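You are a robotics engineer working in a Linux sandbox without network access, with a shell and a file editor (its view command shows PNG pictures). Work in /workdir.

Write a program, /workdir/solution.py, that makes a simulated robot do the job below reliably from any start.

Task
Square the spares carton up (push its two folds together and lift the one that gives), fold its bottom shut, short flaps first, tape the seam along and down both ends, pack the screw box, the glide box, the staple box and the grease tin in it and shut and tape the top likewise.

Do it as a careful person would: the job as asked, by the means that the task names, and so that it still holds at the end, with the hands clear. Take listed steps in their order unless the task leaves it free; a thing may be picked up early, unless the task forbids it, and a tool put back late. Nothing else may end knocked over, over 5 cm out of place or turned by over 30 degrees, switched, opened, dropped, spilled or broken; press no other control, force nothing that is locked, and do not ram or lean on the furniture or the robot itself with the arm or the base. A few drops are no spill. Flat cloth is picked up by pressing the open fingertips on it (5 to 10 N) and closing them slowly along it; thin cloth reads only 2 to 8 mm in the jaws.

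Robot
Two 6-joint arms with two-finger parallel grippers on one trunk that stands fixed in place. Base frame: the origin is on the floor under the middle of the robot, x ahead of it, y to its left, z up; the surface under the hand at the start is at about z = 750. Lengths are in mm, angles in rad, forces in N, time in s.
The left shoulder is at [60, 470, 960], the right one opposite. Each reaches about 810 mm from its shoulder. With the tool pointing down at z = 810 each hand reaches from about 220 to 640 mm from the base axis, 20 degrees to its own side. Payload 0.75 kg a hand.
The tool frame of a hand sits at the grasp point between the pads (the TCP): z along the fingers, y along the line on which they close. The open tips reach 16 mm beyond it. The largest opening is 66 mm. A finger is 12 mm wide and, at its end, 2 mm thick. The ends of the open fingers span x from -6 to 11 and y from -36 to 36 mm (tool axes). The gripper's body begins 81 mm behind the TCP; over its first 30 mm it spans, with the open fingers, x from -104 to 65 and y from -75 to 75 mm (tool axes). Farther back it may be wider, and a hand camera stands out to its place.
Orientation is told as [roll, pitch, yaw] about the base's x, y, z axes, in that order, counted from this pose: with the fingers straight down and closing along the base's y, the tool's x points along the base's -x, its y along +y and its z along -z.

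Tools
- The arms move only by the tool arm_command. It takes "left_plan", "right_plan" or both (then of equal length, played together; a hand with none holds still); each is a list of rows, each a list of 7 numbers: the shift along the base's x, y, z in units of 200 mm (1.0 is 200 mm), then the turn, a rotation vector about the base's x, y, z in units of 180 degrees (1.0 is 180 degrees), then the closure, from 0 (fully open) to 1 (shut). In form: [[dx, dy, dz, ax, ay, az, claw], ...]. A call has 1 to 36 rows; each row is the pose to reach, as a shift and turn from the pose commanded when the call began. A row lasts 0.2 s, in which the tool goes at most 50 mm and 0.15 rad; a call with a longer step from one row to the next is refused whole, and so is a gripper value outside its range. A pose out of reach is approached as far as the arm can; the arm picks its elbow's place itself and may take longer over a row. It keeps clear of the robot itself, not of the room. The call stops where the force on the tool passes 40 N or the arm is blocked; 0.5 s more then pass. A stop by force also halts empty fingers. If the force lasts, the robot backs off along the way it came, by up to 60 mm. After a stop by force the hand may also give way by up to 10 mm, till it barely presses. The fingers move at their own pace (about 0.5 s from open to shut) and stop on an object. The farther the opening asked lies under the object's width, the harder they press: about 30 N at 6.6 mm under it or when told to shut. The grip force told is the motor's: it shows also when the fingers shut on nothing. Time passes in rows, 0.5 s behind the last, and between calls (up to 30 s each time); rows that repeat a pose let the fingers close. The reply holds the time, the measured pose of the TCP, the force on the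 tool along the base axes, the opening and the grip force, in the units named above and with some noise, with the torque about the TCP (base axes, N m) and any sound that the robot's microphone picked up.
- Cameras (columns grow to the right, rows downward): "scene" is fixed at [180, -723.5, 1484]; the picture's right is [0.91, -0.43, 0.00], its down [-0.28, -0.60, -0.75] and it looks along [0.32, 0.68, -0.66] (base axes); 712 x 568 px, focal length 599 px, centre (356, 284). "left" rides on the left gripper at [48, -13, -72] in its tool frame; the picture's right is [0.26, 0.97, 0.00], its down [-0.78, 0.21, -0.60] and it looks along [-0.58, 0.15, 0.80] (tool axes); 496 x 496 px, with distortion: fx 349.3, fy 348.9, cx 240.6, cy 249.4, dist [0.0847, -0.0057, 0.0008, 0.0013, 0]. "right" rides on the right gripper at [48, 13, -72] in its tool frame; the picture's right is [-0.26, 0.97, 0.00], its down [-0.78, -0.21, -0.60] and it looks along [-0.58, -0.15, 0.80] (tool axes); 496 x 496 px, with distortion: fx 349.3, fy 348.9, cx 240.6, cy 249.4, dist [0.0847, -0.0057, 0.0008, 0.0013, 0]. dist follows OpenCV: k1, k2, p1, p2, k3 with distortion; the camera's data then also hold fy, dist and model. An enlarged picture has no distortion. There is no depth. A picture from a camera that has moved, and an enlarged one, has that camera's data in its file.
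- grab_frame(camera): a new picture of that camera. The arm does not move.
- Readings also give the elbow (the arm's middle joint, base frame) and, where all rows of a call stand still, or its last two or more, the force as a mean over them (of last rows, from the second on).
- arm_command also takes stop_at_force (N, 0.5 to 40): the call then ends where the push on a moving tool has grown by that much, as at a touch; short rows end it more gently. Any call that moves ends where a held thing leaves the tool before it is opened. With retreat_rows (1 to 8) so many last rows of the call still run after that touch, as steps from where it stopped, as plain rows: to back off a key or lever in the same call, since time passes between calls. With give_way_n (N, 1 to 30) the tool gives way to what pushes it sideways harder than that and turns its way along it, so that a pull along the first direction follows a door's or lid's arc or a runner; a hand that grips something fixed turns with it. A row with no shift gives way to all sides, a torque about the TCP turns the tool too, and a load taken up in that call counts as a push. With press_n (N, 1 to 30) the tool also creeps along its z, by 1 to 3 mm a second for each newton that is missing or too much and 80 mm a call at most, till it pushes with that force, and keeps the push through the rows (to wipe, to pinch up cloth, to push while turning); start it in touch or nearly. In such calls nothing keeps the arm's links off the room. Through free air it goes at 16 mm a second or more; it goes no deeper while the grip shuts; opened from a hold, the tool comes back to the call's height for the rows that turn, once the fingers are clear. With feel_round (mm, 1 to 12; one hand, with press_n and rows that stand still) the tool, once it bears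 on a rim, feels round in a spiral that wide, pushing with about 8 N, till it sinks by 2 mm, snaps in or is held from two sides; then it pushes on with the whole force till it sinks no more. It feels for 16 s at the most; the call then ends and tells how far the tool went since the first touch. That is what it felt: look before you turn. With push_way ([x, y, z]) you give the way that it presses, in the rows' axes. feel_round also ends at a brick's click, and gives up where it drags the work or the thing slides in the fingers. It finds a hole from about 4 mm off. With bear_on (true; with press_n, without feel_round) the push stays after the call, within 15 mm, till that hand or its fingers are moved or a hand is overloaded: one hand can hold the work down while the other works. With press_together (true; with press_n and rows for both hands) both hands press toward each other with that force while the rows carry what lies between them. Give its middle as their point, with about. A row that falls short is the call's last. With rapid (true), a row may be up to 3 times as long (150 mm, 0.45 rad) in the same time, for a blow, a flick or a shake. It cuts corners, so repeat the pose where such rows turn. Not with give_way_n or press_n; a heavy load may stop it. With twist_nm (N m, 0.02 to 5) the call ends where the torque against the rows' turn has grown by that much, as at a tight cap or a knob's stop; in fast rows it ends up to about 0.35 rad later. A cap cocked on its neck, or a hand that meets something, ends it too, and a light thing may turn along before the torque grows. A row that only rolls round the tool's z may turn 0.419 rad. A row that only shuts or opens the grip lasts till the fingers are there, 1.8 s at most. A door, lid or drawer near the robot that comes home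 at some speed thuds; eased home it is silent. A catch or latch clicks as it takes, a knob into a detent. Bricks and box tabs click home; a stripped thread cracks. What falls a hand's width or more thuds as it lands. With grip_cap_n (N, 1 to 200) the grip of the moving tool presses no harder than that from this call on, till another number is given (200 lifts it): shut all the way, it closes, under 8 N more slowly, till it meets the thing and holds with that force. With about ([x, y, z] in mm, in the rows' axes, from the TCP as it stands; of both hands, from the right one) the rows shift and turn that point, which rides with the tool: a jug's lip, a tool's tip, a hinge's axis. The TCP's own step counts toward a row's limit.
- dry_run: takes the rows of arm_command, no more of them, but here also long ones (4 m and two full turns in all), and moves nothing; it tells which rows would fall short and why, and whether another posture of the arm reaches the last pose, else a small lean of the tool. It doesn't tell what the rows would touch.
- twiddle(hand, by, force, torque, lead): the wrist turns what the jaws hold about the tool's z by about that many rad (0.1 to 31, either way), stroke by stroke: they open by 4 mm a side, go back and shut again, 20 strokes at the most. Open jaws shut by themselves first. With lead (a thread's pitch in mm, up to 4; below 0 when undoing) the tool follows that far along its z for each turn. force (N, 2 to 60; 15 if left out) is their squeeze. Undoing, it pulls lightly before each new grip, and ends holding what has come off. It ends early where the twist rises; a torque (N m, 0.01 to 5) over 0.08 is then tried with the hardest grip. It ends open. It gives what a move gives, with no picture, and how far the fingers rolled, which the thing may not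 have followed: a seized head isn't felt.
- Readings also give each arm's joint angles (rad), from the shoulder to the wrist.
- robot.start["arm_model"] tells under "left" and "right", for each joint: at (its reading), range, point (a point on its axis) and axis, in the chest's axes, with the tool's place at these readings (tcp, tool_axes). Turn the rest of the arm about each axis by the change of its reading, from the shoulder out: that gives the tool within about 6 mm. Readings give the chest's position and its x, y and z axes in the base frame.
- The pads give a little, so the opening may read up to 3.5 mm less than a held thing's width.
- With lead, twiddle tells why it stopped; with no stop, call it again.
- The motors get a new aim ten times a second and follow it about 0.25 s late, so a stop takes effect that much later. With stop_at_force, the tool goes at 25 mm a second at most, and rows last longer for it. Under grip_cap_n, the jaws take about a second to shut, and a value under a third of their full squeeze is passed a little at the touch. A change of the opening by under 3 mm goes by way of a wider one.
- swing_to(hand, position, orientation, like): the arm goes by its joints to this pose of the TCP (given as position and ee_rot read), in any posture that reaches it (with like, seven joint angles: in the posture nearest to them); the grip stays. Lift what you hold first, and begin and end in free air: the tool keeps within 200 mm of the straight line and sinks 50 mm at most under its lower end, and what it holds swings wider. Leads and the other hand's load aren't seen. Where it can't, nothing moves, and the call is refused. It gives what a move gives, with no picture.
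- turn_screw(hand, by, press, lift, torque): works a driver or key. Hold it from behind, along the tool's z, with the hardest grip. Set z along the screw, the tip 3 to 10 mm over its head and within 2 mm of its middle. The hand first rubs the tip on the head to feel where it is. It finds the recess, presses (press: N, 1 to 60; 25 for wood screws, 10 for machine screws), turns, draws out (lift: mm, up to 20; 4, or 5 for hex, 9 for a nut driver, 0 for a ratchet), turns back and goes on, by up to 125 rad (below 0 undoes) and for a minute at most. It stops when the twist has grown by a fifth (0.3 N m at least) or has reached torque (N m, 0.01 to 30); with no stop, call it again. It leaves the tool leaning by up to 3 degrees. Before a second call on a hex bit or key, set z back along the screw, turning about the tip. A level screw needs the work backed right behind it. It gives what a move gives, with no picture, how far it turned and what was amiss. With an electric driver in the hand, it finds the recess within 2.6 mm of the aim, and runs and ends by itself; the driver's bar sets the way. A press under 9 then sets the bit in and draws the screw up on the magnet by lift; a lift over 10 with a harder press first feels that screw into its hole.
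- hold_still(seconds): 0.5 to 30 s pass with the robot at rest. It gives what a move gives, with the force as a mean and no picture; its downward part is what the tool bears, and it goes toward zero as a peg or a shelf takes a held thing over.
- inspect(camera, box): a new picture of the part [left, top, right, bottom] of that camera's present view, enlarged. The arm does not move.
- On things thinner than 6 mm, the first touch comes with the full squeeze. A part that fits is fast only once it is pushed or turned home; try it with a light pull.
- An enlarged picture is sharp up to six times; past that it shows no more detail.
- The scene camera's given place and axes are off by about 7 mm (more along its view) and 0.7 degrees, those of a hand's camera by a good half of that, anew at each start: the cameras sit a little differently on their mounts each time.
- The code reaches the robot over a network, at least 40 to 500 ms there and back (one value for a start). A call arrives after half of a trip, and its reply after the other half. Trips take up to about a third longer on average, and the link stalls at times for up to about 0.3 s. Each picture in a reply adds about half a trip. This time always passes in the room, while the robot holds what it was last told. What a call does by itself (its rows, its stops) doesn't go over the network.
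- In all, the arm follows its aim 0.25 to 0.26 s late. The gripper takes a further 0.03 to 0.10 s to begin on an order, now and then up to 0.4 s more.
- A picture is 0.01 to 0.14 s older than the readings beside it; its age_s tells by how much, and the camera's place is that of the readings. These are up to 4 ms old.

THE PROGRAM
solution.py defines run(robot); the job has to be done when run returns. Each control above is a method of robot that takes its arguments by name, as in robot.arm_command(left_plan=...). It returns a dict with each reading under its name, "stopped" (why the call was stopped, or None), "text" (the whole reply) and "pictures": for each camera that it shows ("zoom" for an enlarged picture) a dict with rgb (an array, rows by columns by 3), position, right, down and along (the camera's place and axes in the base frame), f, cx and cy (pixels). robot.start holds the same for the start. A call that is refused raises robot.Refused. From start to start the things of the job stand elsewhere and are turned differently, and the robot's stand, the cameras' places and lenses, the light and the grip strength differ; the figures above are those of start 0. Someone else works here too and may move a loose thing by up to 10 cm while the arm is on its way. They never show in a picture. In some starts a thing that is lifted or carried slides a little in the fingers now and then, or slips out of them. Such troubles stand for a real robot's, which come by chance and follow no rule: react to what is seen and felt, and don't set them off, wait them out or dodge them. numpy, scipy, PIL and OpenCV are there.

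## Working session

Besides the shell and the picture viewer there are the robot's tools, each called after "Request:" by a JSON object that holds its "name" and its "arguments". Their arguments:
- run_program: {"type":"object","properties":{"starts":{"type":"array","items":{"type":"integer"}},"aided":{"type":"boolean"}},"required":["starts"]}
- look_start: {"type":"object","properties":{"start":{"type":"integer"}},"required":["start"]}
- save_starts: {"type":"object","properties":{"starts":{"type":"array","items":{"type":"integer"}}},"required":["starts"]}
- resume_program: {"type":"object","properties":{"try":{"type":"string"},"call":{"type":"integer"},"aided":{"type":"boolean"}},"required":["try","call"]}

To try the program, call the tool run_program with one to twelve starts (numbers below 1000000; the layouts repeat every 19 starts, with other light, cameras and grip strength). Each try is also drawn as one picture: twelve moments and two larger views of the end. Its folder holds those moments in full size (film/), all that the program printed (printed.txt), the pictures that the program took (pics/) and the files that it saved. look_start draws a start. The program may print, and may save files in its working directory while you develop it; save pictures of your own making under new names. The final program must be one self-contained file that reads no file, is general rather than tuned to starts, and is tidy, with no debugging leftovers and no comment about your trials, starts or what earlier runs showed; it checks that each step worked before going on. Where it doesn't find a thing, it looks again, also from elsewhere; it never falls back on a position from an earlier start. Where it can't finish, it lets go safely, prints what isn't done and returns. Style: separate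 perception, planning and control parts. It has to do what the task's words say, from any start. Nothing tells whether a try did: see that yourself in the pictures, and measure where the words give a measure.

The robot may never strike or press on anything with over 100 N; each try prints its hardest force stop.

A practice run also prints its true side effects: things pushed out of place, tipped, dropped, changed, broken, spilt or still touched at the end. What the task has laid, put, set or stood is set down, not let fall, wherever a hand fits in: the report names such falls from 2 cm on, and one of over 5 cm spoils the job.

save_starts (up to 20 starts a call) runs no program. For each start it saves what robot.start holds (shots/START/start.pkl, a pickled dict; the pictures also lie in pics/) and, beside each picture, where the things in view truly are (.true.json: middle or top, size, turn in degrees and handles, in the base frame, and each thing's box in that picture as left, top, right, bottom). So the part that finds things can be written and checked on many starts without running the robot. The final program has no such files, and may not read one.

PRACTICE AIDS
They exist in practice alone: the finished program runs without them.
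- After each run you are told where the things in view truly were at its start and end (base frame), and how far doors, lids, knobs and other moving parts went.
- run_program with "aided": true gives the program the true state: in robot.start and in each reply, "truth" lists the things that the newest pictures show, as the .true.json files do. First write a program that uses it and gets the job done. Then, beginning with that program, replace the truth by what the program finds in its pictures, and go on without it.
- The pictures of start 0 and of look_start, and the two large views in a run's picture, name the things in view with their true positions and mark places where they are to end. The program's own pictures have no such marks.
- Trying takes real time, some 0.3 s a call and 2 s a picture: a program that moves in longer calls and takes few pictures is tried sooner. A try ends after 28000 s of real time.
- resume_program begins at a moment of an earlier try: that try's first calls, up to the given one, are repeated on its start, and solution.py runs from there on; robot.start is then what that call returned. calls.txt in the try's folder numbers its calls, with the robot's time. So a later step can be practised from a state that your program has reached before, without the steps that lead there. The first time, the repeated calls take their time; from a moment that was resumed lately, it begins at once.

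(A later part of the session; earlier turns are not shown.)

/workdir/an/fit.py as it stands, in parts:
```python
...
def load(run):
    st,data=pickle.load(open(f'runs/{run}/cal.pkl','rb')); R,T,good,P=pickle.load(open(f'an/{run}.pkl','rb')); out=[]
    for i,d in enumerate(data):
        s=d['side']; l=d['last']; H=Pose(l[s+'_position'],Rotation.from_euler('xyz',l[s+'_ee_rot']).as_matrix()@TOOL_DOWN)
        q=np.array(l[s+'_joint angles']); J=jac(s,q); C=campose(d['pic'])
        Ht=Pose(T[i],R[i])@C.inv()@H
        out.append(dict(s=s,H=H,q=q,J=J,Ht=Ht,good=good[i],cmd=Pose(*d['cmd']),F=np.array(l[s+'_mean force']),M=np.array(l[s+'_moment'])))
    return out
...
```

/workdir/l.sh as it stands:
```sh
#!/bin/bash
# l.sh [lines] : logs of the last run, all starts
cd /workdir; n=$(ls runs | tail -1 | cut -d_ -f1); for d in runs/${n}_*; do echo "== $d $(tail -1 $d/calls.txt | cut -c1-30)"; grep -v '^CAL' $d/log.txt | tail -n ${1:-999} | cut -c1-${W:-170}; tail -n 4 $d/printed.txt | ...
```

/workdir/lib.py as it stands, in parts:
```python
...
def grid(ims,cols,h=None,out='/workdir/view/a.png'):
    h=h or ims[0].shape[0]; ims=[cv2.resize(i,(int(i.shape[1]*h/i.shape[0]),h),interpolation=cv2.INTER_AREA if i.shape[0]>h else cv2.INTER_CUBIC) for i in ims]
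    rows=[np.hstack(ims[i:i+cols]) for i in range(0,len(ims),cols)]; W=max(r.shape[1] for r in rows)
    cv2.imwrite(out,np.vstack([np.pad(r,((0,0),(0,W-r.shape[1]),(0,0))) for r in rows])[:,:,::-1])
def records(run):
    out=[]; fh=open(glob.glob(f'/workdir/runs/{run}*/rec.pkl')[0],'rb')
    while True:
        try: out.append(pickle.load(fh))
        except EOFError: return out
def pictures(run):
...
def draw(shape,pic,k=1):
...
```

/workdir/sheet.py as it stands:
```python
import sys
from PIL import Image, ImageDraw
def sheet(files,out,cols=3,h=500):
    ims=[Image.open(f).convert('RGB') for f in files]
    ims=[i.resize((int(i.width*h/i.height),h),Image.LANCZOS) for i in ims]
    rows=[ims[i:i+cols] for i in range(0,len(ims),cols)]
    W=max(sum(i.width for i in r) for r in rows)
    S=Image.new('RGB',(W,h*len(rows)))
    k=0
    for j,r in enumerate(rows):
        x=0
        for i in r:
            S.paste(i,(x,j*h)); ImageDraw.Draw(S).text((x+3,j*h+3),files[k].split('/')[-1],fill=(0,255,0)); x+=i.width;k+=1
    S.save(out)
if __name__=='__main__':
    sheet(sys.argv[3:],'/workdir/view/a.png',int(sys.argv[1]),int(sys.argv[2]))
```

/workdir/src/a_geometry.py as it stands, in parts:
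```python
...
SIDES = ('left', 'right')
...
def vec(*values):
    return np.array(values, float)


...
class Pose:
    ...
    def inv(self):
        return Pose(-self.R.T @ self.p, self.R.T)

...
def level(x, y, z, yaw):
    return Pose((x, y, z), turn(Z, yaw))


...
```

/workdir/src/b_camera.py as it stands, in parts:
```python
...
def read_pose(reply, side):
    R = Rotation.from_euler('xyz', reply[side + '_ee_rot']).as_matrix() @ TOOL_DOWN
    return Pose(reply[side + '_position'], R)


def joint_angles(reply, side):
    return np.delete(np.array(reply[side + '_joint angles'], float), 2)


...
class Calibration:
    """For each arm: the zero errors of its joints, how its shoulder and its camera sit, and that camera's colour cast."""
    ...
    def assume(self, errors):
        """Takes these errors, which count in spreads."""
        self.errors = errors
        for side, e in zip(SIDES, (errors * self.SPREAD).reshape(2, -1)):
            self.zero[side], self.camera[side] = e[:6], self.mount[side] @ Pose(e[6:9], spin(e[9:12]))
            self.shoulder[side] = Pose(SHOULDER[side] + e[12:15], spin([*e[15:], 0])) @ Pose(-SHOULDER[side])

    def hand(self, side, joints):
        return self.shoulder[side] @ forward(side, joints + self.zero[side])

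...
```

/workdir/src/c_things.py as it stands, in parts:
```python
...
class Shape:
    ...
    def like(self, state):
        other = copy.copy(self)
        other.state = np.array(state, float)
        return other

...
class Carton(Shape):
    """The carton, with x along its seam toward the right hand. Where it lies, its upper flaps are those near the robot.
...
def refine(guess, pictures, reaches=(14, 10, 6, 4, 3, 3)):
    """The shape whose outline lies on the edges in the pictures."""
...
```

```bash
cd /workdir; W=210 ./l.sh 999 | head -120
```

```text
== runs/072_start3 231 502.9 s swing_to
== find the things 0 t=0 c=0
    survey doubt 2.3 t=46 c=26
    disc carton [351,-167,750,-88,1,0,0,0,0] m=0.97 d=0.2 Lo | true 352,-169,756 yaw -88 lbf0 lw2 fbf0 ltf0 ftf0 bbf0 bw178 rbf-0 rw2 btf0 rtf-0 tk720 glc100
    disc glide box [352,244,753,-70] m=0.71 d=0.4 | true 358,240,781 yaw -71
    disc screw box [404,374,753,-71] m=0.67 d=0.6 | true 411,369,771 yaw -71
    disc staple box [317,341,754,-71] m=0.73 d=0.5 | true 324,336,768 yaw -71
    disc grease tin [439,276,753,-6] m=0.90 d=0.5 | true 445,270,774 yaw -161
    disc tape gun [448,-518,750,2] m=0.84 d=0.7 | true 444,-522,779 yaw 1.0
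    see carton [352,-166,750,-88,2,0,0,0,0] m=0.81 d=0.4 Lo | true 352,-169,756 yaw -88 lbf0 lw2 fbf0 ltf0 ftf0 bbf0 bw178 rbf-0 rw2 btf0 rtf-0 tk720 glc100 t=88 c=33
== square the carton up 0 t=88 c=33
    lift_fold done  [-0.0, 1.2] t=115 c=48
    overbend done   t=132 c=54
    see carton [351,-98,750,-88,79,-1,-2,-1,-1] m=0.94 d=0.4 Lo | true 352,-101,828 yaw -88 lbf0 lw79 fbf0 ltf0 ftf0 bbf0 bw101 rbf-0 rw79 btf0 rtf-0 tk720 glc100 t=138 c=58
== stand it bottom up 0 t=138 c=58
    carry done   t=174 c=70
    see carton [324,-138,748,-69,88,0,-2,1,-1] m=0.90 d=0.5 So | true 324,-142,874 yaw -69 lbf0 lw89 fbf0 ltf0 ftf2 bbf0 bw91 rbf-0 rw89 btf0 rtf-0 tk720 glc100 t=191 c=77
== place it for folding 0 t=191 c=77
    carry done   t=222 c=89
    see carton [322,-150,747,-50,89,0,-4,0,-2] m=0.85 d=0.4 So | true 322,-154,874 yaw -51 lbf0 lw90 fbf0 ltf0 ftf2 bbf0 bw90 rbf-0 rw90 btf0 rtf-0 tk720 glc100 t=237 c=96
== fold the bottom shut 0 t=237 c=96
      ! stopped 252.7 stopped in row 4 (right hand): the held thing left the tool; the commanded pose is now the measured one
    fold_short_flaps done   t=256 c=105
    see carton [322,-155,746,-49,87,43,88,-1,0] m=0.78 d=0.4 So | true 322,-158,874 yaw -49 lbf98 lw87 fbf1 ltf0 ftf1 bbf0 bw93 rbf99 rw87 btf0 rtf-0 tk720 glc100 t=260 c=109
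   TROUBLE Trouble('a short flap has not stayed in') t=260 c=109 @ fold:1578
     t=260 | l p=253,29,1160 e=3,-5,9 a=1.8 F=-7,15,-12 o=65.8 | r p=301,-350,1160 e=3,1,7 a=1.3 F=7,2,4 o=66.2
      !  left hand out of reach, approached as far as the arm can row 3 (row 3: the arm is stretched; short by 11.0 mm and 0.0 rad)
    see carton [323,-155,746,-48,87,43,88,0,0] m=0.88 d=0.4 So | true 322,-158,874 yaw -49 lbf98 lw87 fbf1 ltf0 ftf1 bbf0 bw93 rbf99 rw87 btf0 rtf-0 tk720 glc100 t=281 c=119
== fold the bottom shut 1 t=281 c=119
    fold_short_flaps done   t=301 c=128
    see carton [323,-154,747,-51,86,45,88,3,-2] m=0.80 d=0.4 So | true 322,-159,874 yaw -52 lbf105 lw87 fbf1 ltf-0 ftf1 bbf0 bw93 rbf105 rw87 btf0 rtf-0 tk720 glc100 t=305 c=132
   TROUBLE Trouble('a short flap has not stayed in') t=305 c=132 @ fold:1578
     t=305 | l p=252,28,1149 e=1,-1,-1 a=0.4 F=-7,15,-11 o=65.8 | r p=297,-354,1153 e=0,2,0 a=0.2 F=7,2,5 o=65.6
    see carton [323,-154,747,-51,86,45,88,2,-2] m=0.80 d=0.4 So | true 322,-159,874 yaw -52 lbf105 lw87 fbf1 ltf-0 ftf1 bbf0 bw93 rbf105 rw87 btf0 rtf-0 tk720 glc100 t=324 c=141
== fold the bottom shut 2 t=324 c=141
    fold_short_flaps done   t=344 c=150
    see carton [320,-154,747,-54,87,46,88,-1,0] m=0.87 d=0.5 So | true 320,-157,874 yaw -54 lbf108 lw87 fbf1 ltf-0 ftf1 bbf0 bw93 rbf108 rw87 btf0 rtf-0 tk720 glc100 t=348 c=154
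   TROUBLE Trouble('a short flap has not stayed in') t=348 c=154 @ fold:1578
     t=348 | l p=251,30,1148 e=0,0,-2 a=0.5 F=-7,14,-11 o=66.1 | r p=298,-354,1153 e=0,1,0 a=0.2 F=7,3,5 o=65.7
    see carton [320,-154,747,-54,87,46,88,-1,0] m=0.87 d=0.5 So | true 320,-157,874 yaw -54 lbf108 lw87 fbf1 ltf-0 ftf1 bbf0 bw93 rbf108 rw87 btf0 rtf-0 tk720 glc100 t=368 c=163
== fold the bottom shut 3 t=368 c=163
    fold_short_flaps done   t=388 c=172
    see carton [319,-155,747,-57,87,47,88,-1,0] m=0.88 d=0.5 So | true 318,-158,874 yaw -57 lbf110 lw87 fbf1 ltf-0 ftf1 bbf0 bw93 rbf110 rw87 btf0 rtf-0 tk720 glc100 t=393 c=176
   TROUBLE Trouble('a short flap has not stayed in') t=393 c=176 @ fold:1578
     t=393 | l p=249,29,1149 e=0,-1,-1 a=0.5 F=-6,14,-11 o=65.6 | r p=296,-356,1153 e=0,-1,0 a=0.3 F=7,2,5 o=66.2
    see carton [319,-155,747,-57,87,47,88,0,0] m=0.88 d=0.5 So | true 318,-158,874 yaw -57 lbf110 lw87 fbf1 ltf-0 ftf1 bbf0 bw93 rbf110 rw87 btf0 rtf-0 tk720 glc100 t=412 c=185
== fold the bottom shut 4 t=412 c=185
    fold_short_flaps done   t=432 c=194
    see carton [318,-154,747,-60,86,48,88,0,0] m=0.89 d=0.5 So | true 318,-157,874 yaw -61 lbf111 lw87 fbf1 ltf-0 ftf1 bbf0 bw93 rbf111 rw87 btf0 rtf-0 tk720 glc100 t=437 c=198
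   TROUBLE Trouble('a short flap has not stayed in') t=437 c=198 @ fold:1578
     t=437 | l p=248,29,1148 e=0,-1,-2 a=0.4 F=-6,14,-11 o=65.7 | r p=294,-357,1156 e=0,-2,2 a=0.2 F=0,1,-5 o=65.9
    see carton [318,-154,747,-60,87,48,88,0,0] m=0.90 d=0.5 So | true 318,-157,874 yaw -61 lbf111 lw87 fbf1 ltf-0 ftf1 bbf0 bw93 rbf111 rw87 btf0 rtf-0 tk720 glc100 t=456 c=207
== fold the bottom shut 5 t=456 c=207
    fold_short_flaps done   t=477 c=216
    see carton [317,-154,747,-62,87,48,88,0,0] m=0.89 d=0.5 So | true 318,-156,874 yaw -63 lbf110 lw87 fbf1 ltf-0 ftf1 bbf0 bw93 rbf110 rw87 btf0 rtf-0 tk720 glc100 t=482 c=220
   TROUBLE Trouble('a short flap has not stayed in') t=482 c=220 @ fold:1578
     t=482 | l p=247,29,1148 e=0,-2,-3 a=0.5 F=-7,15,-11 o=66.0 | r p=295,-354,1155 e=0,1,2 a=0.7 F=3,2,-2 o=66.1
END t=503 c=231
Trouble on try 4 to fold the bottom shut: a short flap has not stayed in
Trouble on try 5 to fold the bottom shut: a short flap has not stayed in
Trouble on try 6 to fold the bottom shut: a short flap has not stayed in
Not done: fold the bottom shut, tape the bottom, lay it on its side, stand it upright, place it for packing, open its flaps wide, pack the glide box, pack the screw box, pack the staple box, pack the 
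== runs/072_start6 235 484.2 s swing_to
== find the things 0 t=0 c=0
    survey doubt 2.4 t=41 c=26
    disc carton [434,-273,751,-90,3,0,0,0,0] m=0.93 d=0.2 Lo | true 429,-275,756 yaw -90 lbf0 fbf0 lw2 bbf0 bw178 rbf-0 ltf0 rw2 ftf0 btf0 rtf-0
    disc glide box [360,79,753,76] m=0.78 d=0.4 | true 361,78,781 yaw 256
    disc screw box [475,159,754,76] m=0.82 d=0.4 | true 475,156,771 yaw 256
    disc staple box [384,179,754,76] m=0.80 d=0.4 | true 386,177,768 yaw 256
    disc grease tin [450,58,753,-1] m=0.92 d=0.5 | true 450,55,774 yaw 166
    disc tape gun [502,-622,751,1] m=0.85 d=0.9 | true 495,-622,779 yaw 0.0
    see carton [432,-275,750,-90,2,0,0,0,0] m=0.77 d=0.3 Lo | true 429,-275,756 yaw -90 lbf0 fbf0 lw2 bbf0 bw178 rbf-0 ltf0 rw2 ftf0 btf0 rtf-0 t=82 c=33
== square the carton up 0 t=82 c=33
    lift_fold done  [2.3, 2.1] t=106 c=48
    overbend done   t=123 c=54
    see carton [423,-202,750,-93,78,-2,-2,0,0] m=0.92 d=0.5 Lo | true 421,-202,828 yaw -93 lbf0 fbf1 lw78 bbf0 bw102 rbf-0 ltf0 rw78 ftf0 btf0 rtf-0 t=129 c=58
== stand it bottom up 0 t=129 c=58
    carry done   t=163 c=70
    see carton [396,-141,749,-87,89,-3,0,1,0] m=0.84 d=0.5 So | true 394,-141,874 yaw -88 lbf0 fbf1 lw88 bbf0 bw92 rbf-0 ltf0 rw88 ftf1 btf-0 rtf-0 t=179 c=77
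== place it for folding 0 t=179 c=77
    carry done   t=208 c=89
    see carton [391,-152,748,-48,87,-1,-4,-1,1] m=0.89 d=0.5 So | true 389,-154,874 yaw -49 lbf0 fbf1 lw87 bbf0 bw93 rbf-0 ltf0 rw87 ftf1 btf0 rtf-0 t=224 c=96
== fold the bottom shut 0 t=224 c=96
    fold_short_flaps done   t=242 c=105
    see carton [392,-153,748,-46,86,41,88,0,0] m=0.86 d=0.5 So | true 390,-154,874 yaw -47 lbf102 fbf1 lw87 bbf0 bw93 rbf102 ltf0 rw87 ftf1 btf1 rtf-0 t=247 c=109
   TROUBLE Trouble('a short flap has not stayed in') t=247 c=109 @ fold:1578
     t=247 | l p=305,21,1140 e=1,-2,-3 a=0.3 F=-4,7,-4 o=66.2 | r p=336,-344,1152 e=1,-1,0 a=0.3 F=9,2,5 o=65.8
    see carton [392,-153,747,-46,87,41,88,0,0] m=0.87 d=0.5 So | true 390,-154,874 yaw -47 lbf102 fbf1 lw87 bbf0 bw93 rbf102 ltf0 rw87 ftf1 btf1 rtf-0 t=265 c=118
== fold the bottom shut 1 t=265 c=118
    fold_short_flaps done   t=283 c=127
    see carton [392,-155,747,-49,86,42,88,0,0] m=0.87 d=0.5 So | true 390,-156,874 yaw -49 lbf106 fbf1 lw87 bbf0 bw93 rbf107 ltf-0 rw87 ftf1 btf1 rtf-0 t=288 c=131
   TROUBLE Trouble('a short flap has not stayed in') t=288 c=131 @ fold:1578
     t=288 | l p=305,20,1140 e=0,-2,-3 a=0.4 F=-6,9,-6 o=65.6 | r p=335,-343,1152 e=0,1,0 a=0.2 F=9,3,5 o=65.9
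    see carton [392,-154,747,-49,86,42,88,0,0] m=0.88 d=0.5 So | true 390,-156,874 yaw -49 lbf106 fbf1 lw87 bbf0 bw93 rbf107 ltf-0 rw87 ftf1 btf1 rtf-0 t=305 c=140
== fold the bottom shut 2 t=305 c=140
    fold_short_flaps done   t=324 c=149
    see carton [392,-156,747,-50,87,43,88,0,1] m=0.89 d=0.5 So | true 390,-156,874 yaw -51 lbf107 fbf1 lw87 bbf0 bw93 rbf108 ltf-0 rw87 ftf1 btf1 rtf-0 t=328 c=153
   TROUBLE Trouble('a short flap has not stayed in') t=328 c=153 @ fold:1578
     t=328 | l p=306,19,1140 e=1,-1,-3 a=0.3 F=-7,13,-9 o=65.7 | r p=336,-346,1153 e=1,-1,1 a=0.6 F=8,1,5 o=66.2
    see carton [392,-156,747,-50,86,43,88,0,1] m=0.89 d=0.5 So | true 390,-156,874 yaw -51 lbf107 fbf1 lw87 bbf0 bw93 rbf108 ltf-0 rw87 ftf1 btf1 rtf-0 t=346 c=162
== fold the bottom shut 3 t=346 c=162
    fold_short_flaps done   t=364 c=171
    see carton [392,-158,748,-54,87,44,88,0,1] m=0.92 d=0.5 So | true 390,-158,874 yaw -54 lbf110 fbf1 lw87 bbf0 bw93 rbf110 ltf-0 rw87 ftf1 btf1 rtf-0 t=369 c=175
   TROUBLE Trouble('a short flap has not stayed in') t=369 c=175 @ fold:1578
     t=369 | l p=308,18,1139 e=2,-2,-4 a=0.3 F=-3,5,-3 o=66.2 | r p=335,-346,1152 e=1,0,0 a=0.5 F=9,2,5 o=65.8
    see carton [392,-158,748,-54,87,44,88,0,1] m=0.91 d=0.5 So | true 390,-158,874 yaw -54 lbf110 fbf1 lw87 bbf0 bw93 rbf110 ltf-0 rw87 ftf1 btf1 rtf-0 t=387 c=184
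== fold the bottom shut 4 t=387 c=184
    fold_short_flaps done   t=406 c=193
    see carton [393,-159,748,-56,87,40,88,0,0] m=0.91 d=0.5 So | true 391,-160,874 yaw -56 lbf111 fbf1 lw87 bbf0 bw93 rbf111 ltf-0 rw87 ftf1 btf1 rtf-0 t=411 c=197
   TROUBLE Trouble('a short flap has not stayed in') t=411 c=197 @ fold:1578
     t=411 | l p=306,15,1139 e=1,-2,-4 a=0.4 F=-5,9,-7 o=65.7 | r p=335,-348,1152 e=1,0,0 a=0.3 F=9,2,5 o=65.9
    see carton [393,-159,748,-56,87,45,88,0,0] m=0.90 d=0.5 So | true 391,-160,874 yaw -56 lbf111 fbf1 lw87 bbf0 bw93 rbf111 ltf-0 rw87 ftf1 btf1 rtf-0 t=429 c=206
== fold the bottom shut 5 t=429 c=206
    fold_short_flaps done   t=448 c=215
    see carton [393,-160,748,-58,87,88,88,0,0] m=0.86 d=0.5 So | true 391,-161,874 yaw -59 lbf111 fbf1 lw87 bbf0 bw93 rbf112 ltf-0 rw87 ftf1 btf1 rtf-0 t=453 c=219
    fold_long_flaps done   t=468 c=226
    see carton [360,-187,748,-44,86,88,88,23,-2] m=0.76 d=0.4 So | true 358,-189,874 yaw -44 lbf99 fbf45 lw87 bbf22 bw93 rbf100 ltf-0 rw87 ftf3 btf-1 rtf-0 t=472 c=230
END t=484 c=235
Trouble on try 3 to fold the bottom shut: a short flap has not stayed in
Trouble on try 4 to fold the bottom shut: a short flap has not stayed in
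```

```bash
cd /workdir; cat > an/calls.py <<'EOF'
from lib import *
run,a,b=sys.argv[1],int(sys.argv[2]),int(sys.argv[3])
R=records(run); C=Calibration(pickle.load(open(glob.glob(f'/workdir/runs/{run}*/start.pkl')[0],'rb')))
F=Pose() if len(sys.argv)<5 else level(*map(float,sys.argv[4].split(',')))
tip=vec(3,0,16)
r0=lambda v:','.join('%d'%round(x) for x in v)
for i,(name,k,r,sent,err) in enumerate(R,1):
    if a<=i<=b and 'left_joint angles' in r:
        C.assume(err); s='%d %s t=%.0f n=%d'%(i,name[:5],r['t'],len(k.get('left_plan',k.get('right_plan',[]))))
        for h in SIDES:
            P=C.hand(h,joint_angles(r,h)); f=np.array(r.get(h+'_mean force',r[h+'_ft_force']))
            nxt=R[i][3][h] if i<len(R) else sent[h]
            lag=(read_pose(r,h)@tip-Pose(*nxt)@tip)@F.R
            s+=' | %s e=%s F=%s o=%.1f g=%.0f'%(r0(F.inv()@(P@tip)),r0(lag),r0(f@F.R),r[h+'_opening'],r[h+'_finger_force'])
        print(s, r['stopped'] or '')
EOF
./py an/calls.py 072_start6 97 106 391,-152,874,-48; ./py an/calls.py 072_start3 97 106 322,-150,874,-50;  ./py an/calls.py 072_start6 218 228 393,-160,874,-58; rm -f view/a.png; python3 sheet.py 3 420 runs/072_start6/v0[1-5]*.jpg runs/072_start6/v*long*.jpg
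```

```text
97 arm_c t=230 n=22 | -189,-14,147 e=-1,2,-4 F=1,-1,6 o=65.6 g=0 | 187,14,152 e=1,1,-15 F=10,14,4 o=66.2 g=0 
98 arm_c t=232 n=5 | -164,-17,89 e=-7,1,-10 F=-12,4,-2 o=65.6 g=0 | 164,14,88 e=0,-1,-16 F=10,15,1 o=66.2 g=0 
99 arm_c t=233 n=3 | -130,-21,88 e=-7,-4,-10 F=-17,4,-1 o=65.0 g=0 | 142,12,89 e=13,-3,-16 F=11,13,1 o=65.7 g=0 
100 arm_c t=234 n=4 | -102,-21,77 e=-8,-9,-11 F=-20,5,-3 o=64.9 g=0 | 106,15,80 e=18,-3,-14 F=11,14,1 o=65.3 g=0 
101 arm_c t=236 n=3 | -93,-16,55 e=-4,-8,-3 F=-16,3,1 o=66.1 g=2 | 88,17,51 e=7,-2,-10 F=5,12,2 o=66.0 g=0 
102 arm_c t=237 n=5 | -98,-8,-6 e=0,-1,-1 F=2,0,6 o=65.9 g=1 | 87,16,-5 e=-3,0,-1 F=0,2,6 o=66.1 g=0 
103 arm_c t=239 n=6 | -107,-13,-5 e=-3,4,-26 F=20,-5,-3 o=18.8 g=2 | 105,16,-3 e=-4,-5,-12 F=-3,-7,-2 o=19.0 g=2 
104 arm_c t=241 n=2 | -102,-15,16 e=-4,4,-29 F=1,0,-6 o=66.2 g=0 | 102,17,16 e=-4,-5,-19 F=0,2,-5 o=65.9 g=0 
105 arm_c t=242 n=5 | -113,-15,127 e=1,1,-24 F=19,-5,2 o=66.2 g=0 | 114,15,128 e=-1,-3,-8 F=-6,-11,-2 o=65.8 g=0 
97 arm_c t=243 n=18 | -189,-14,150 e=-1,2,-1 F=1,0,4 o=65.8 g=0 | 188,15,147 e=-1,-1,-4 F=0,0,5 o=65.8 g=0 
98 arm_c t=245 n=5 | -166,-15,87 e=-3,1,-4 F=-3,0,3 o=65.8 g=0 | 165,15,89 e=2,-1,-7 F=3,7,2 o=65.8 g=0 
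99 arm_c t=246 n=3 | -131,-22,89 e=-9,-3,-10 F=-15,5,-2 o=65.3 g=0 | 138,15,89 e=10,-1,-11 F=8,11,1 o=65.5 g=0 
100 arm_c t=248 n=3 | -102,-22,77 e=-10,-9,-10 F=-18,5,-2 o=65.4 g=0 | 106,16,76 e=15,-1,-11 F=9,10,1 o=65.3 g=0 
101 arm_c t=249 n=3 | -92,-16,55 e=-5,-10,-2 F=-13,3,1 o=66.2 g=0 | 89,17,49 e=6,0,0 F=3,3,6 o=66.0 g=0 
102 arm_c t=251 n=5 | -97,-6,-8 e=0,-2,0 F=3,-1,7 o=66.2 g=0 | 89,15,-3 e=-2,-1,0 F=0,2,7 o=66.1 g=0 
103 arm_c t=253 n=5 | -106,-12,-6 e=0,0,0 F=17,-6,-4 o=19.2 g=2 | 104,16,-3 e=0,0,0 F=-1,-5,-3 o=21.7 g=2 stopped in row 4 (right hand): the held thing left the tool; the commanded pose is now the measured one
104 arm_c t=254 n=3 | -98,-17,23 e=-1,1,-18 F=1,1,-6 o=65.8 g=0 | 104,21,20 e=-2,-2,-10 F=-2,1,-6 o=66.2 g=0 
105 arm_c t=256 n=5 | -106,-16,139 e=7,-1,-8 F=15,-6,3 o=65.8 g=0 | 116,20,135 e=2,0,-5 F=-2,-6,-4 o=66.2 g=0 
220 arm_c t=457 n=13 | 7,110,146 e=0,1,-13 F=8,1,5 o=0.0 g=19 | -4,-110,158 e=2,0,-1 F=1,2,4 o=0.1 g=21 
221 arm_c t=458 n=2 | 6,109,104 e=0,0,-33 F=27,3,2 o=0.0 g=19 | -4,-110,108 e=2,0,-1 F=1,1,3 o=0.1 g=20 
222 arm_c t=459 n=1 | 8,112,111 e=-1,1,-40 F=2,0,-6 o=0.0 g=19 | -6,-110,107 e=2,0,-3 F=1,0,3 o=0.1 g=20 
223 arm_c t=462 n=9 | 1,89,108 e=0,36,-26 F=25,6,4 o=0.0 g=19 | -1,-54,106 e=0,-4,-4 F=-1,-13,3 o=0.1 g=21 
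224 arm_c t=464 n=8 | -2,58,96 e=3,36,-7 F=17,4,6 o=0.0 g=19 | 2,-22,78 e=-4,-5,-2 F=-2,-11,6 o=0.1 g=20 
225 arm_c t=466 n=7 | -4,58,61 e=7,42,24 F=8,5,17 o=0.0 g=18 | 7,-11,56 e=-4,4,18 F=0,-2,23 o=0.1 g=20 
226 arm_c t=468 n=8 | -23,39,146 e=1,-1,-34 F=1,0,-8 o=0.0 g=19 | 25,-40,142 e=-1,-1,-16 F=0,1,-6 o=0.1 g=20 
228 arm_c t=472 n=15 | -194,17,254 e=6,0,-19 F=6,0,0 o=65.8 g=0 | 127,-150,263 e=-1,2,-10 F=0,2,-4 o=65.9 g=0 
```

View /workdir/view/a.png

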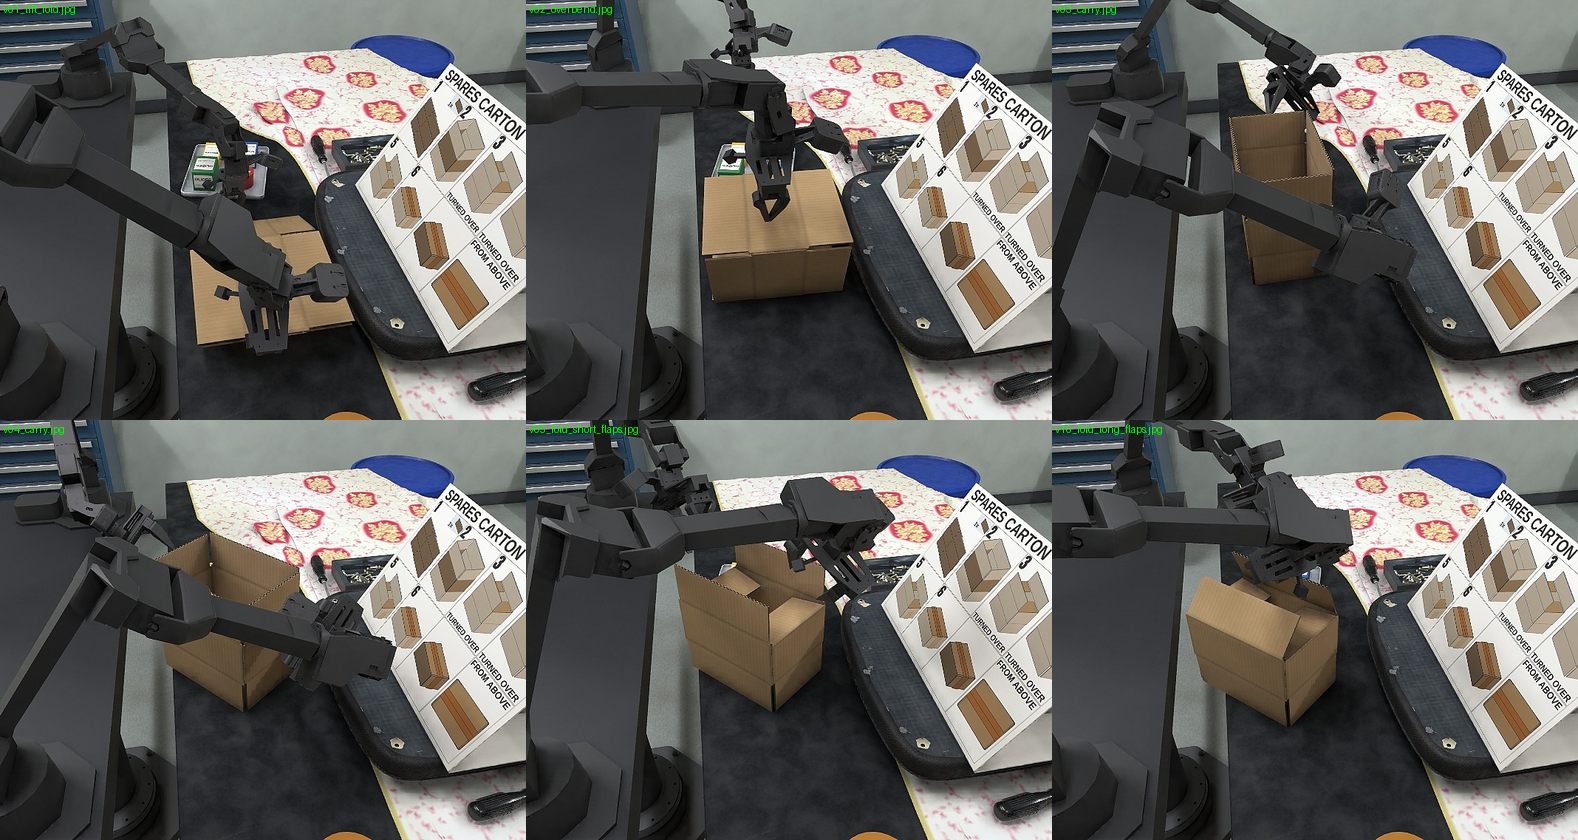

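```bash
cd /workdir; cat > /tmp/a.py <<'EOF'
from lib import *
ims=[]
for run,st in (('072_start6',(392,-153,748,-46,86)),('072_start3',(322,-155,746,-49,87))):
    P=[p for p in pictures(run) if 105<p.call<111]
    c=Carton(0,0,0,False,False); 
    for fl in ((88,88),(43,88),(98,98),(43,43),(0,88)):
        g=c.like([*st,*fl,0,0]); f=refine(g,P); print(run,fl,f.state,round(f.match,3))
    g=refine(c.like([*st,98,98,0,0]),P)
    ims+=[draw(g,p)[::-1,::-1] for p in P]
grid(ims,2,560)
EOF
rm -f view/a.png; ./py /tmp/a.py
```

```text
072_start6 (88, 88) [ 391.6  -153.41  747.87  -46.36   86.49   88.     87.98   -0.3     0.53] 0.795
072_start6 (43, 88) [ 391.66 -153.29  747.66  -46.35   86.41   42.52   87.98   -0.24    0.34] 0.853
072_start6 (98, 98) [ 391.38 -153.07  747.63  -46.35   86.71   99.42   97.97   -0.25    0.41] 0.818
072_start6 (43, 43) [ 391.45 -152.9   747.19  -46.32   86.59   42.46   50.8    -0.2     0.2 ] 0.846
072_start6 (0, 88) [ 391.73 -153.59  747.95  -46.4    86.41    6.31   87.98   -0.32    0.93] 0.811
072_start3 (88, 88) [ 322.46 -155.05  746.69  -48.29   86.99   88.42   87.98    0.27   -0.28] 0.817
072_start3 (43, 88) [ 322.55 -155.12  746.33  -48.27   86.87   43.13   87.98    0.2    -0.55] 0.834
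072_start3 (98, 98) [ 322.58 -155.26  747.04  -48.29   86.92   96.95   97.98    0.32   -0.04] 0.871
072_start3 (43, 43) [ 322.5  -154.98  745.83  -48.25   86.93   42.92   48.98    0.07   -0.9 ] 0.842
072_start3 (0, 88) [ 322.6  -155.38  746.22  -48.23   86.94    2.6    87.98    0.04   -0.51] 0.764
```

View /workdir/view/a.png

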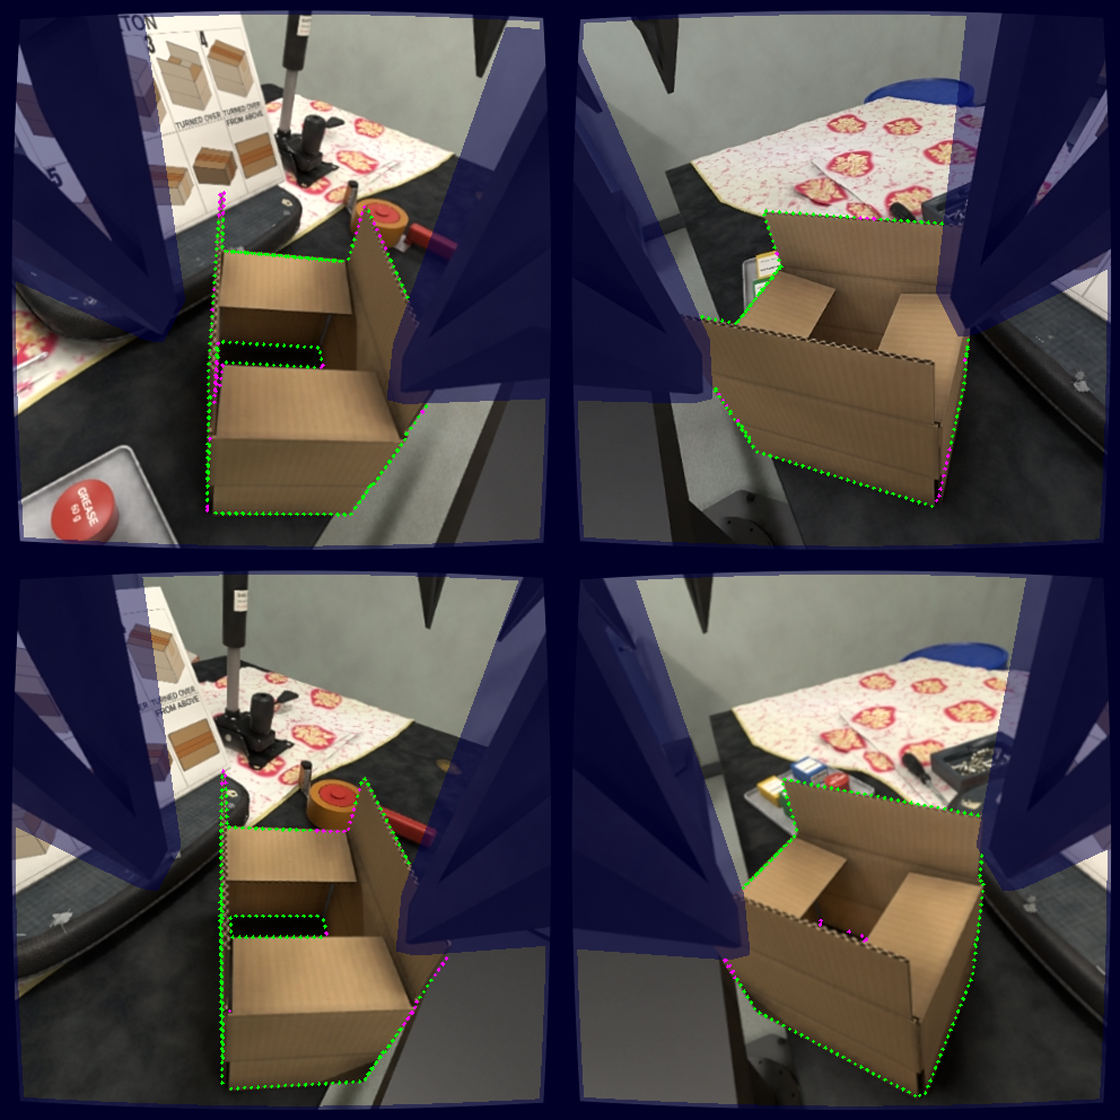

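```bash
cd /workdir; grep -n "def .*flap" -A22 old/g_job_069.py | head -90; grep -n "def on_short_flap" -A5 old/src_069/*.py; grep -n "def on_long_flap" -A5 old/src_069/*.py; grep -n "flap" runs/069_start3/log.txt | head -20
```

```text
107:    def pinch_short_flaps(self, box, sides):
108-        """Pinches these short flaps, which hang inside, toward their walls, so that they spring back to level."""
109-        arms = self.arms
110-        arms.move(**{side: on_short_flap(box, side, 107, 0, 14, 0) for side in sides}, step=8, claw=dict.fromkeys(sides, 0.72), hold=3)
111-        look(self, box, 'pinch')  #D
112-        arms.move(**{side: on_short_flap(box, side, 72, 25, 15) for side in sides}, step=10, claw=dict.fromkeys(sides, 0))
113-        arms.move(**{side: [on_short_flap(box, side, 72, 75, 24), on_short_flap(box, side, 85, 150, 34)] for side in sides}, step=30)
114-        look(self, box, 'up')  #D
115-
116:    def fold_short_flaps(self, box, packed):
117-        """Folds both short flaps in. Over the stacks the left one cannot be overbent: the left hand stays on it."""
118-        arms = self.arms
119-        way = [(160, 170, 32), (135, 108, 30), (100, 106, 28), (70, 92, 24), (66, 60, 18), (66, 8, 15)]
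120-        ways = {side: [on_short_flap(box, side, *point) for point in way] for side in SIDES}
121-        if packed:
122-            ways['left'] = [holding_short_flap(box, *point) for point in way[:-1] + [(62, 50, 18)]]
123-        for side in SIDES:
124-            arms.swing(side, ways[side][0])
125-        arms.move(claw={'left': 0, 'right': 0})
126-        arms.track(*(ways[side][1:] for side in SIDES), step=14)
127-        look(self, box, 'short', 33)  #D
128-        if packed:
129-            lead = arms.lead['left'][:3] * (1, 1, 0)
130-            arms.go('left', pushing('left', holding_short_flap(box, 62, 46, 18) + lead, -14 * Z, (3, 33, 16)), step=6)
131-        self.pinch_short_flaps(box, ['right'] if packed else SIDES)
132-
133:    def bend_long_flaps(self, box, sides, first, last):
134-        arms = self.arms
135-        outside = {side: on_long_flap(box, side, first) - END[side] * 18 * box.R[:, 1] for side in sides}
136-        arms.reach(**{side: outside[side] + 60 * Z for side in sides}, claw=dict.fromkeys(sides, 1))
137-        arms.track(**outside, again=1)
138-        for part in np.array_split(np.arange(first, last + 1, 6), 3):  #D
139-            arms.move(**{side: [on_long_flap(box, side, angle) for angle in part] for side in sides}, step=10, hold=1)
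140-            look(self, box, 'long')  #D
141-        arms.move(**{side: finger(box, side, (25, 40, 145), 50) for side in sides}, step=20, hold=1)
142-        look(self, box, 'off')  #D
143-
144:    def fold_long_flaps(self, box, packed):
145-        """Bends both long flaps in at once, so that the pushes cancel. The near one first takes over the short flap that is held."""
146-        arms = self.arms
147-        if packed:
148-            self.bend_long_flaps(box, ['right'], -33, 66)
149-            arms.go('left', [holding_short_flap(box, 66, 70, 18), holding_short_flap(box, 85, 160, 32)], step=20)
150-            look(self, box, 'free')  #D
151-        self.bend_long_flaps(box, SIDES, -33 if packed else -15, 105)
152-
153-    def take_gun(self, gun):
154-        """Grips the handle lightly and lifts it about the nose, till the handle's end bears on the hand."""
155-        arms, grip = self.arms, gun @ gun_grip(8)
156-        arms.swing('right', grip + 130 * Z)
157-        arms.go('right', grip + 45 * Z, claw={'right': 0})
158-        arms.track(right=[grip + 15 * Z, grip], step=12, again=1)
159-        arms.grip('right', 1, hold=5, grip_cap_n=12)
160-        note(arms, 'grip', ['right'])  #D
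161-        held, nose = arms.command('right'), gun @ vec(0, 0, -29)
162-        way = [Pose(held.turned(gun.R[:, 1], angle, nose).p, held.R) for angle in (15, 30, 45)]
163-        arms.go('right', way + [way[-1] + 50 * Z], step=15, hold=3)
164-        arms.grip('right', 1, hold=3, grip_cap_n=200)
165-        note(arms, 'firm', ['right'])  #D
166-
--
218:    def splay_long_flaps(self, box):
219-        """Bends both long flaps outward, so that the hand fits between them."""
220-        arms = self.arms
221-        for side in SIDES:
222-            arms.swing(side, inside_long_flap(box, side, -16) + 90 * Z)
223-        arms.move(claw={'left': 1, 'right': 1})
224-        arms.track(*([inside_long_flap(box, side, -16) + rise * Z for rise in (35, 0)] for side in SIDES))
225-        look(self, box, 'in')  #D
226-        arms.move(*([inside_long_flap(box, side, angle, np.clip(angle / 2, 0, 6)) for angle in range(-8, 41, 8)] for side in SIDES), step=10, hold=1)
227-        look(self, box, 'out')  #D
228-        arms.move(*([inside_long_flap(box, side, 20), inside_long_flap(box, side, 0) + 110 * Z] for side in SIDES), step=20)
229-
230-    def take(self, side, hand):
231-        arms = self.arms
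232-        arms.reach(**{side: hand + 90 * Z}, claw={side: 0})
233-        arms.track(**{side: [hand + 45 * Z, hand + 24 * Z]}, again=1, tol=1.5, step=20)
234-        arms.track(**{side: hand}, step=12)
235-        note(arms, 'take', [side])  #D
236-        arms.grip(side, 1, hold=2)
237-        arms.go(side, hand + 90 * Z, step=20)
238-        note(arms, 'taken', [side])  #D
239-
240-    def set_down(self, side, way):
old/src_069/f_plan.py:160:def on_short_flap(box, side, a, z, lean, tip=33):
old/src_069/f_plan.py-161-    """Jaws that close along the seam, with the inner fingertip, or the middle of both, at this place."""
old/src_069/f_plan.py-162-    return finger(box, side, (a, -16, z), lean, 90, tip, 0, 12)
old/src_069/f_plan.py-163-
old/src_069/f_plan.py-164-
old/src_069/f_plan.py-165-def astride_short_flap(box, side):
old/src_069/f_plan.py:175:def on_long_flap(box, side, angle, radius=62):
old/src_069/f_plan.py-176-    """The shut hand where it bends its long flap to this angle."""
old/src_069/f_plan.py-177-    return finger(box, side, (-6 + max(angle, 0) / 6, 77 - radius * sin(angle), 50 + radius * cos(angle)), 50)
old/src_069/f_plan.py-178-
old/src_069/f_plan.py-179-
old/src_069/f_plan.py-180-def gun_grip(slant):
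```

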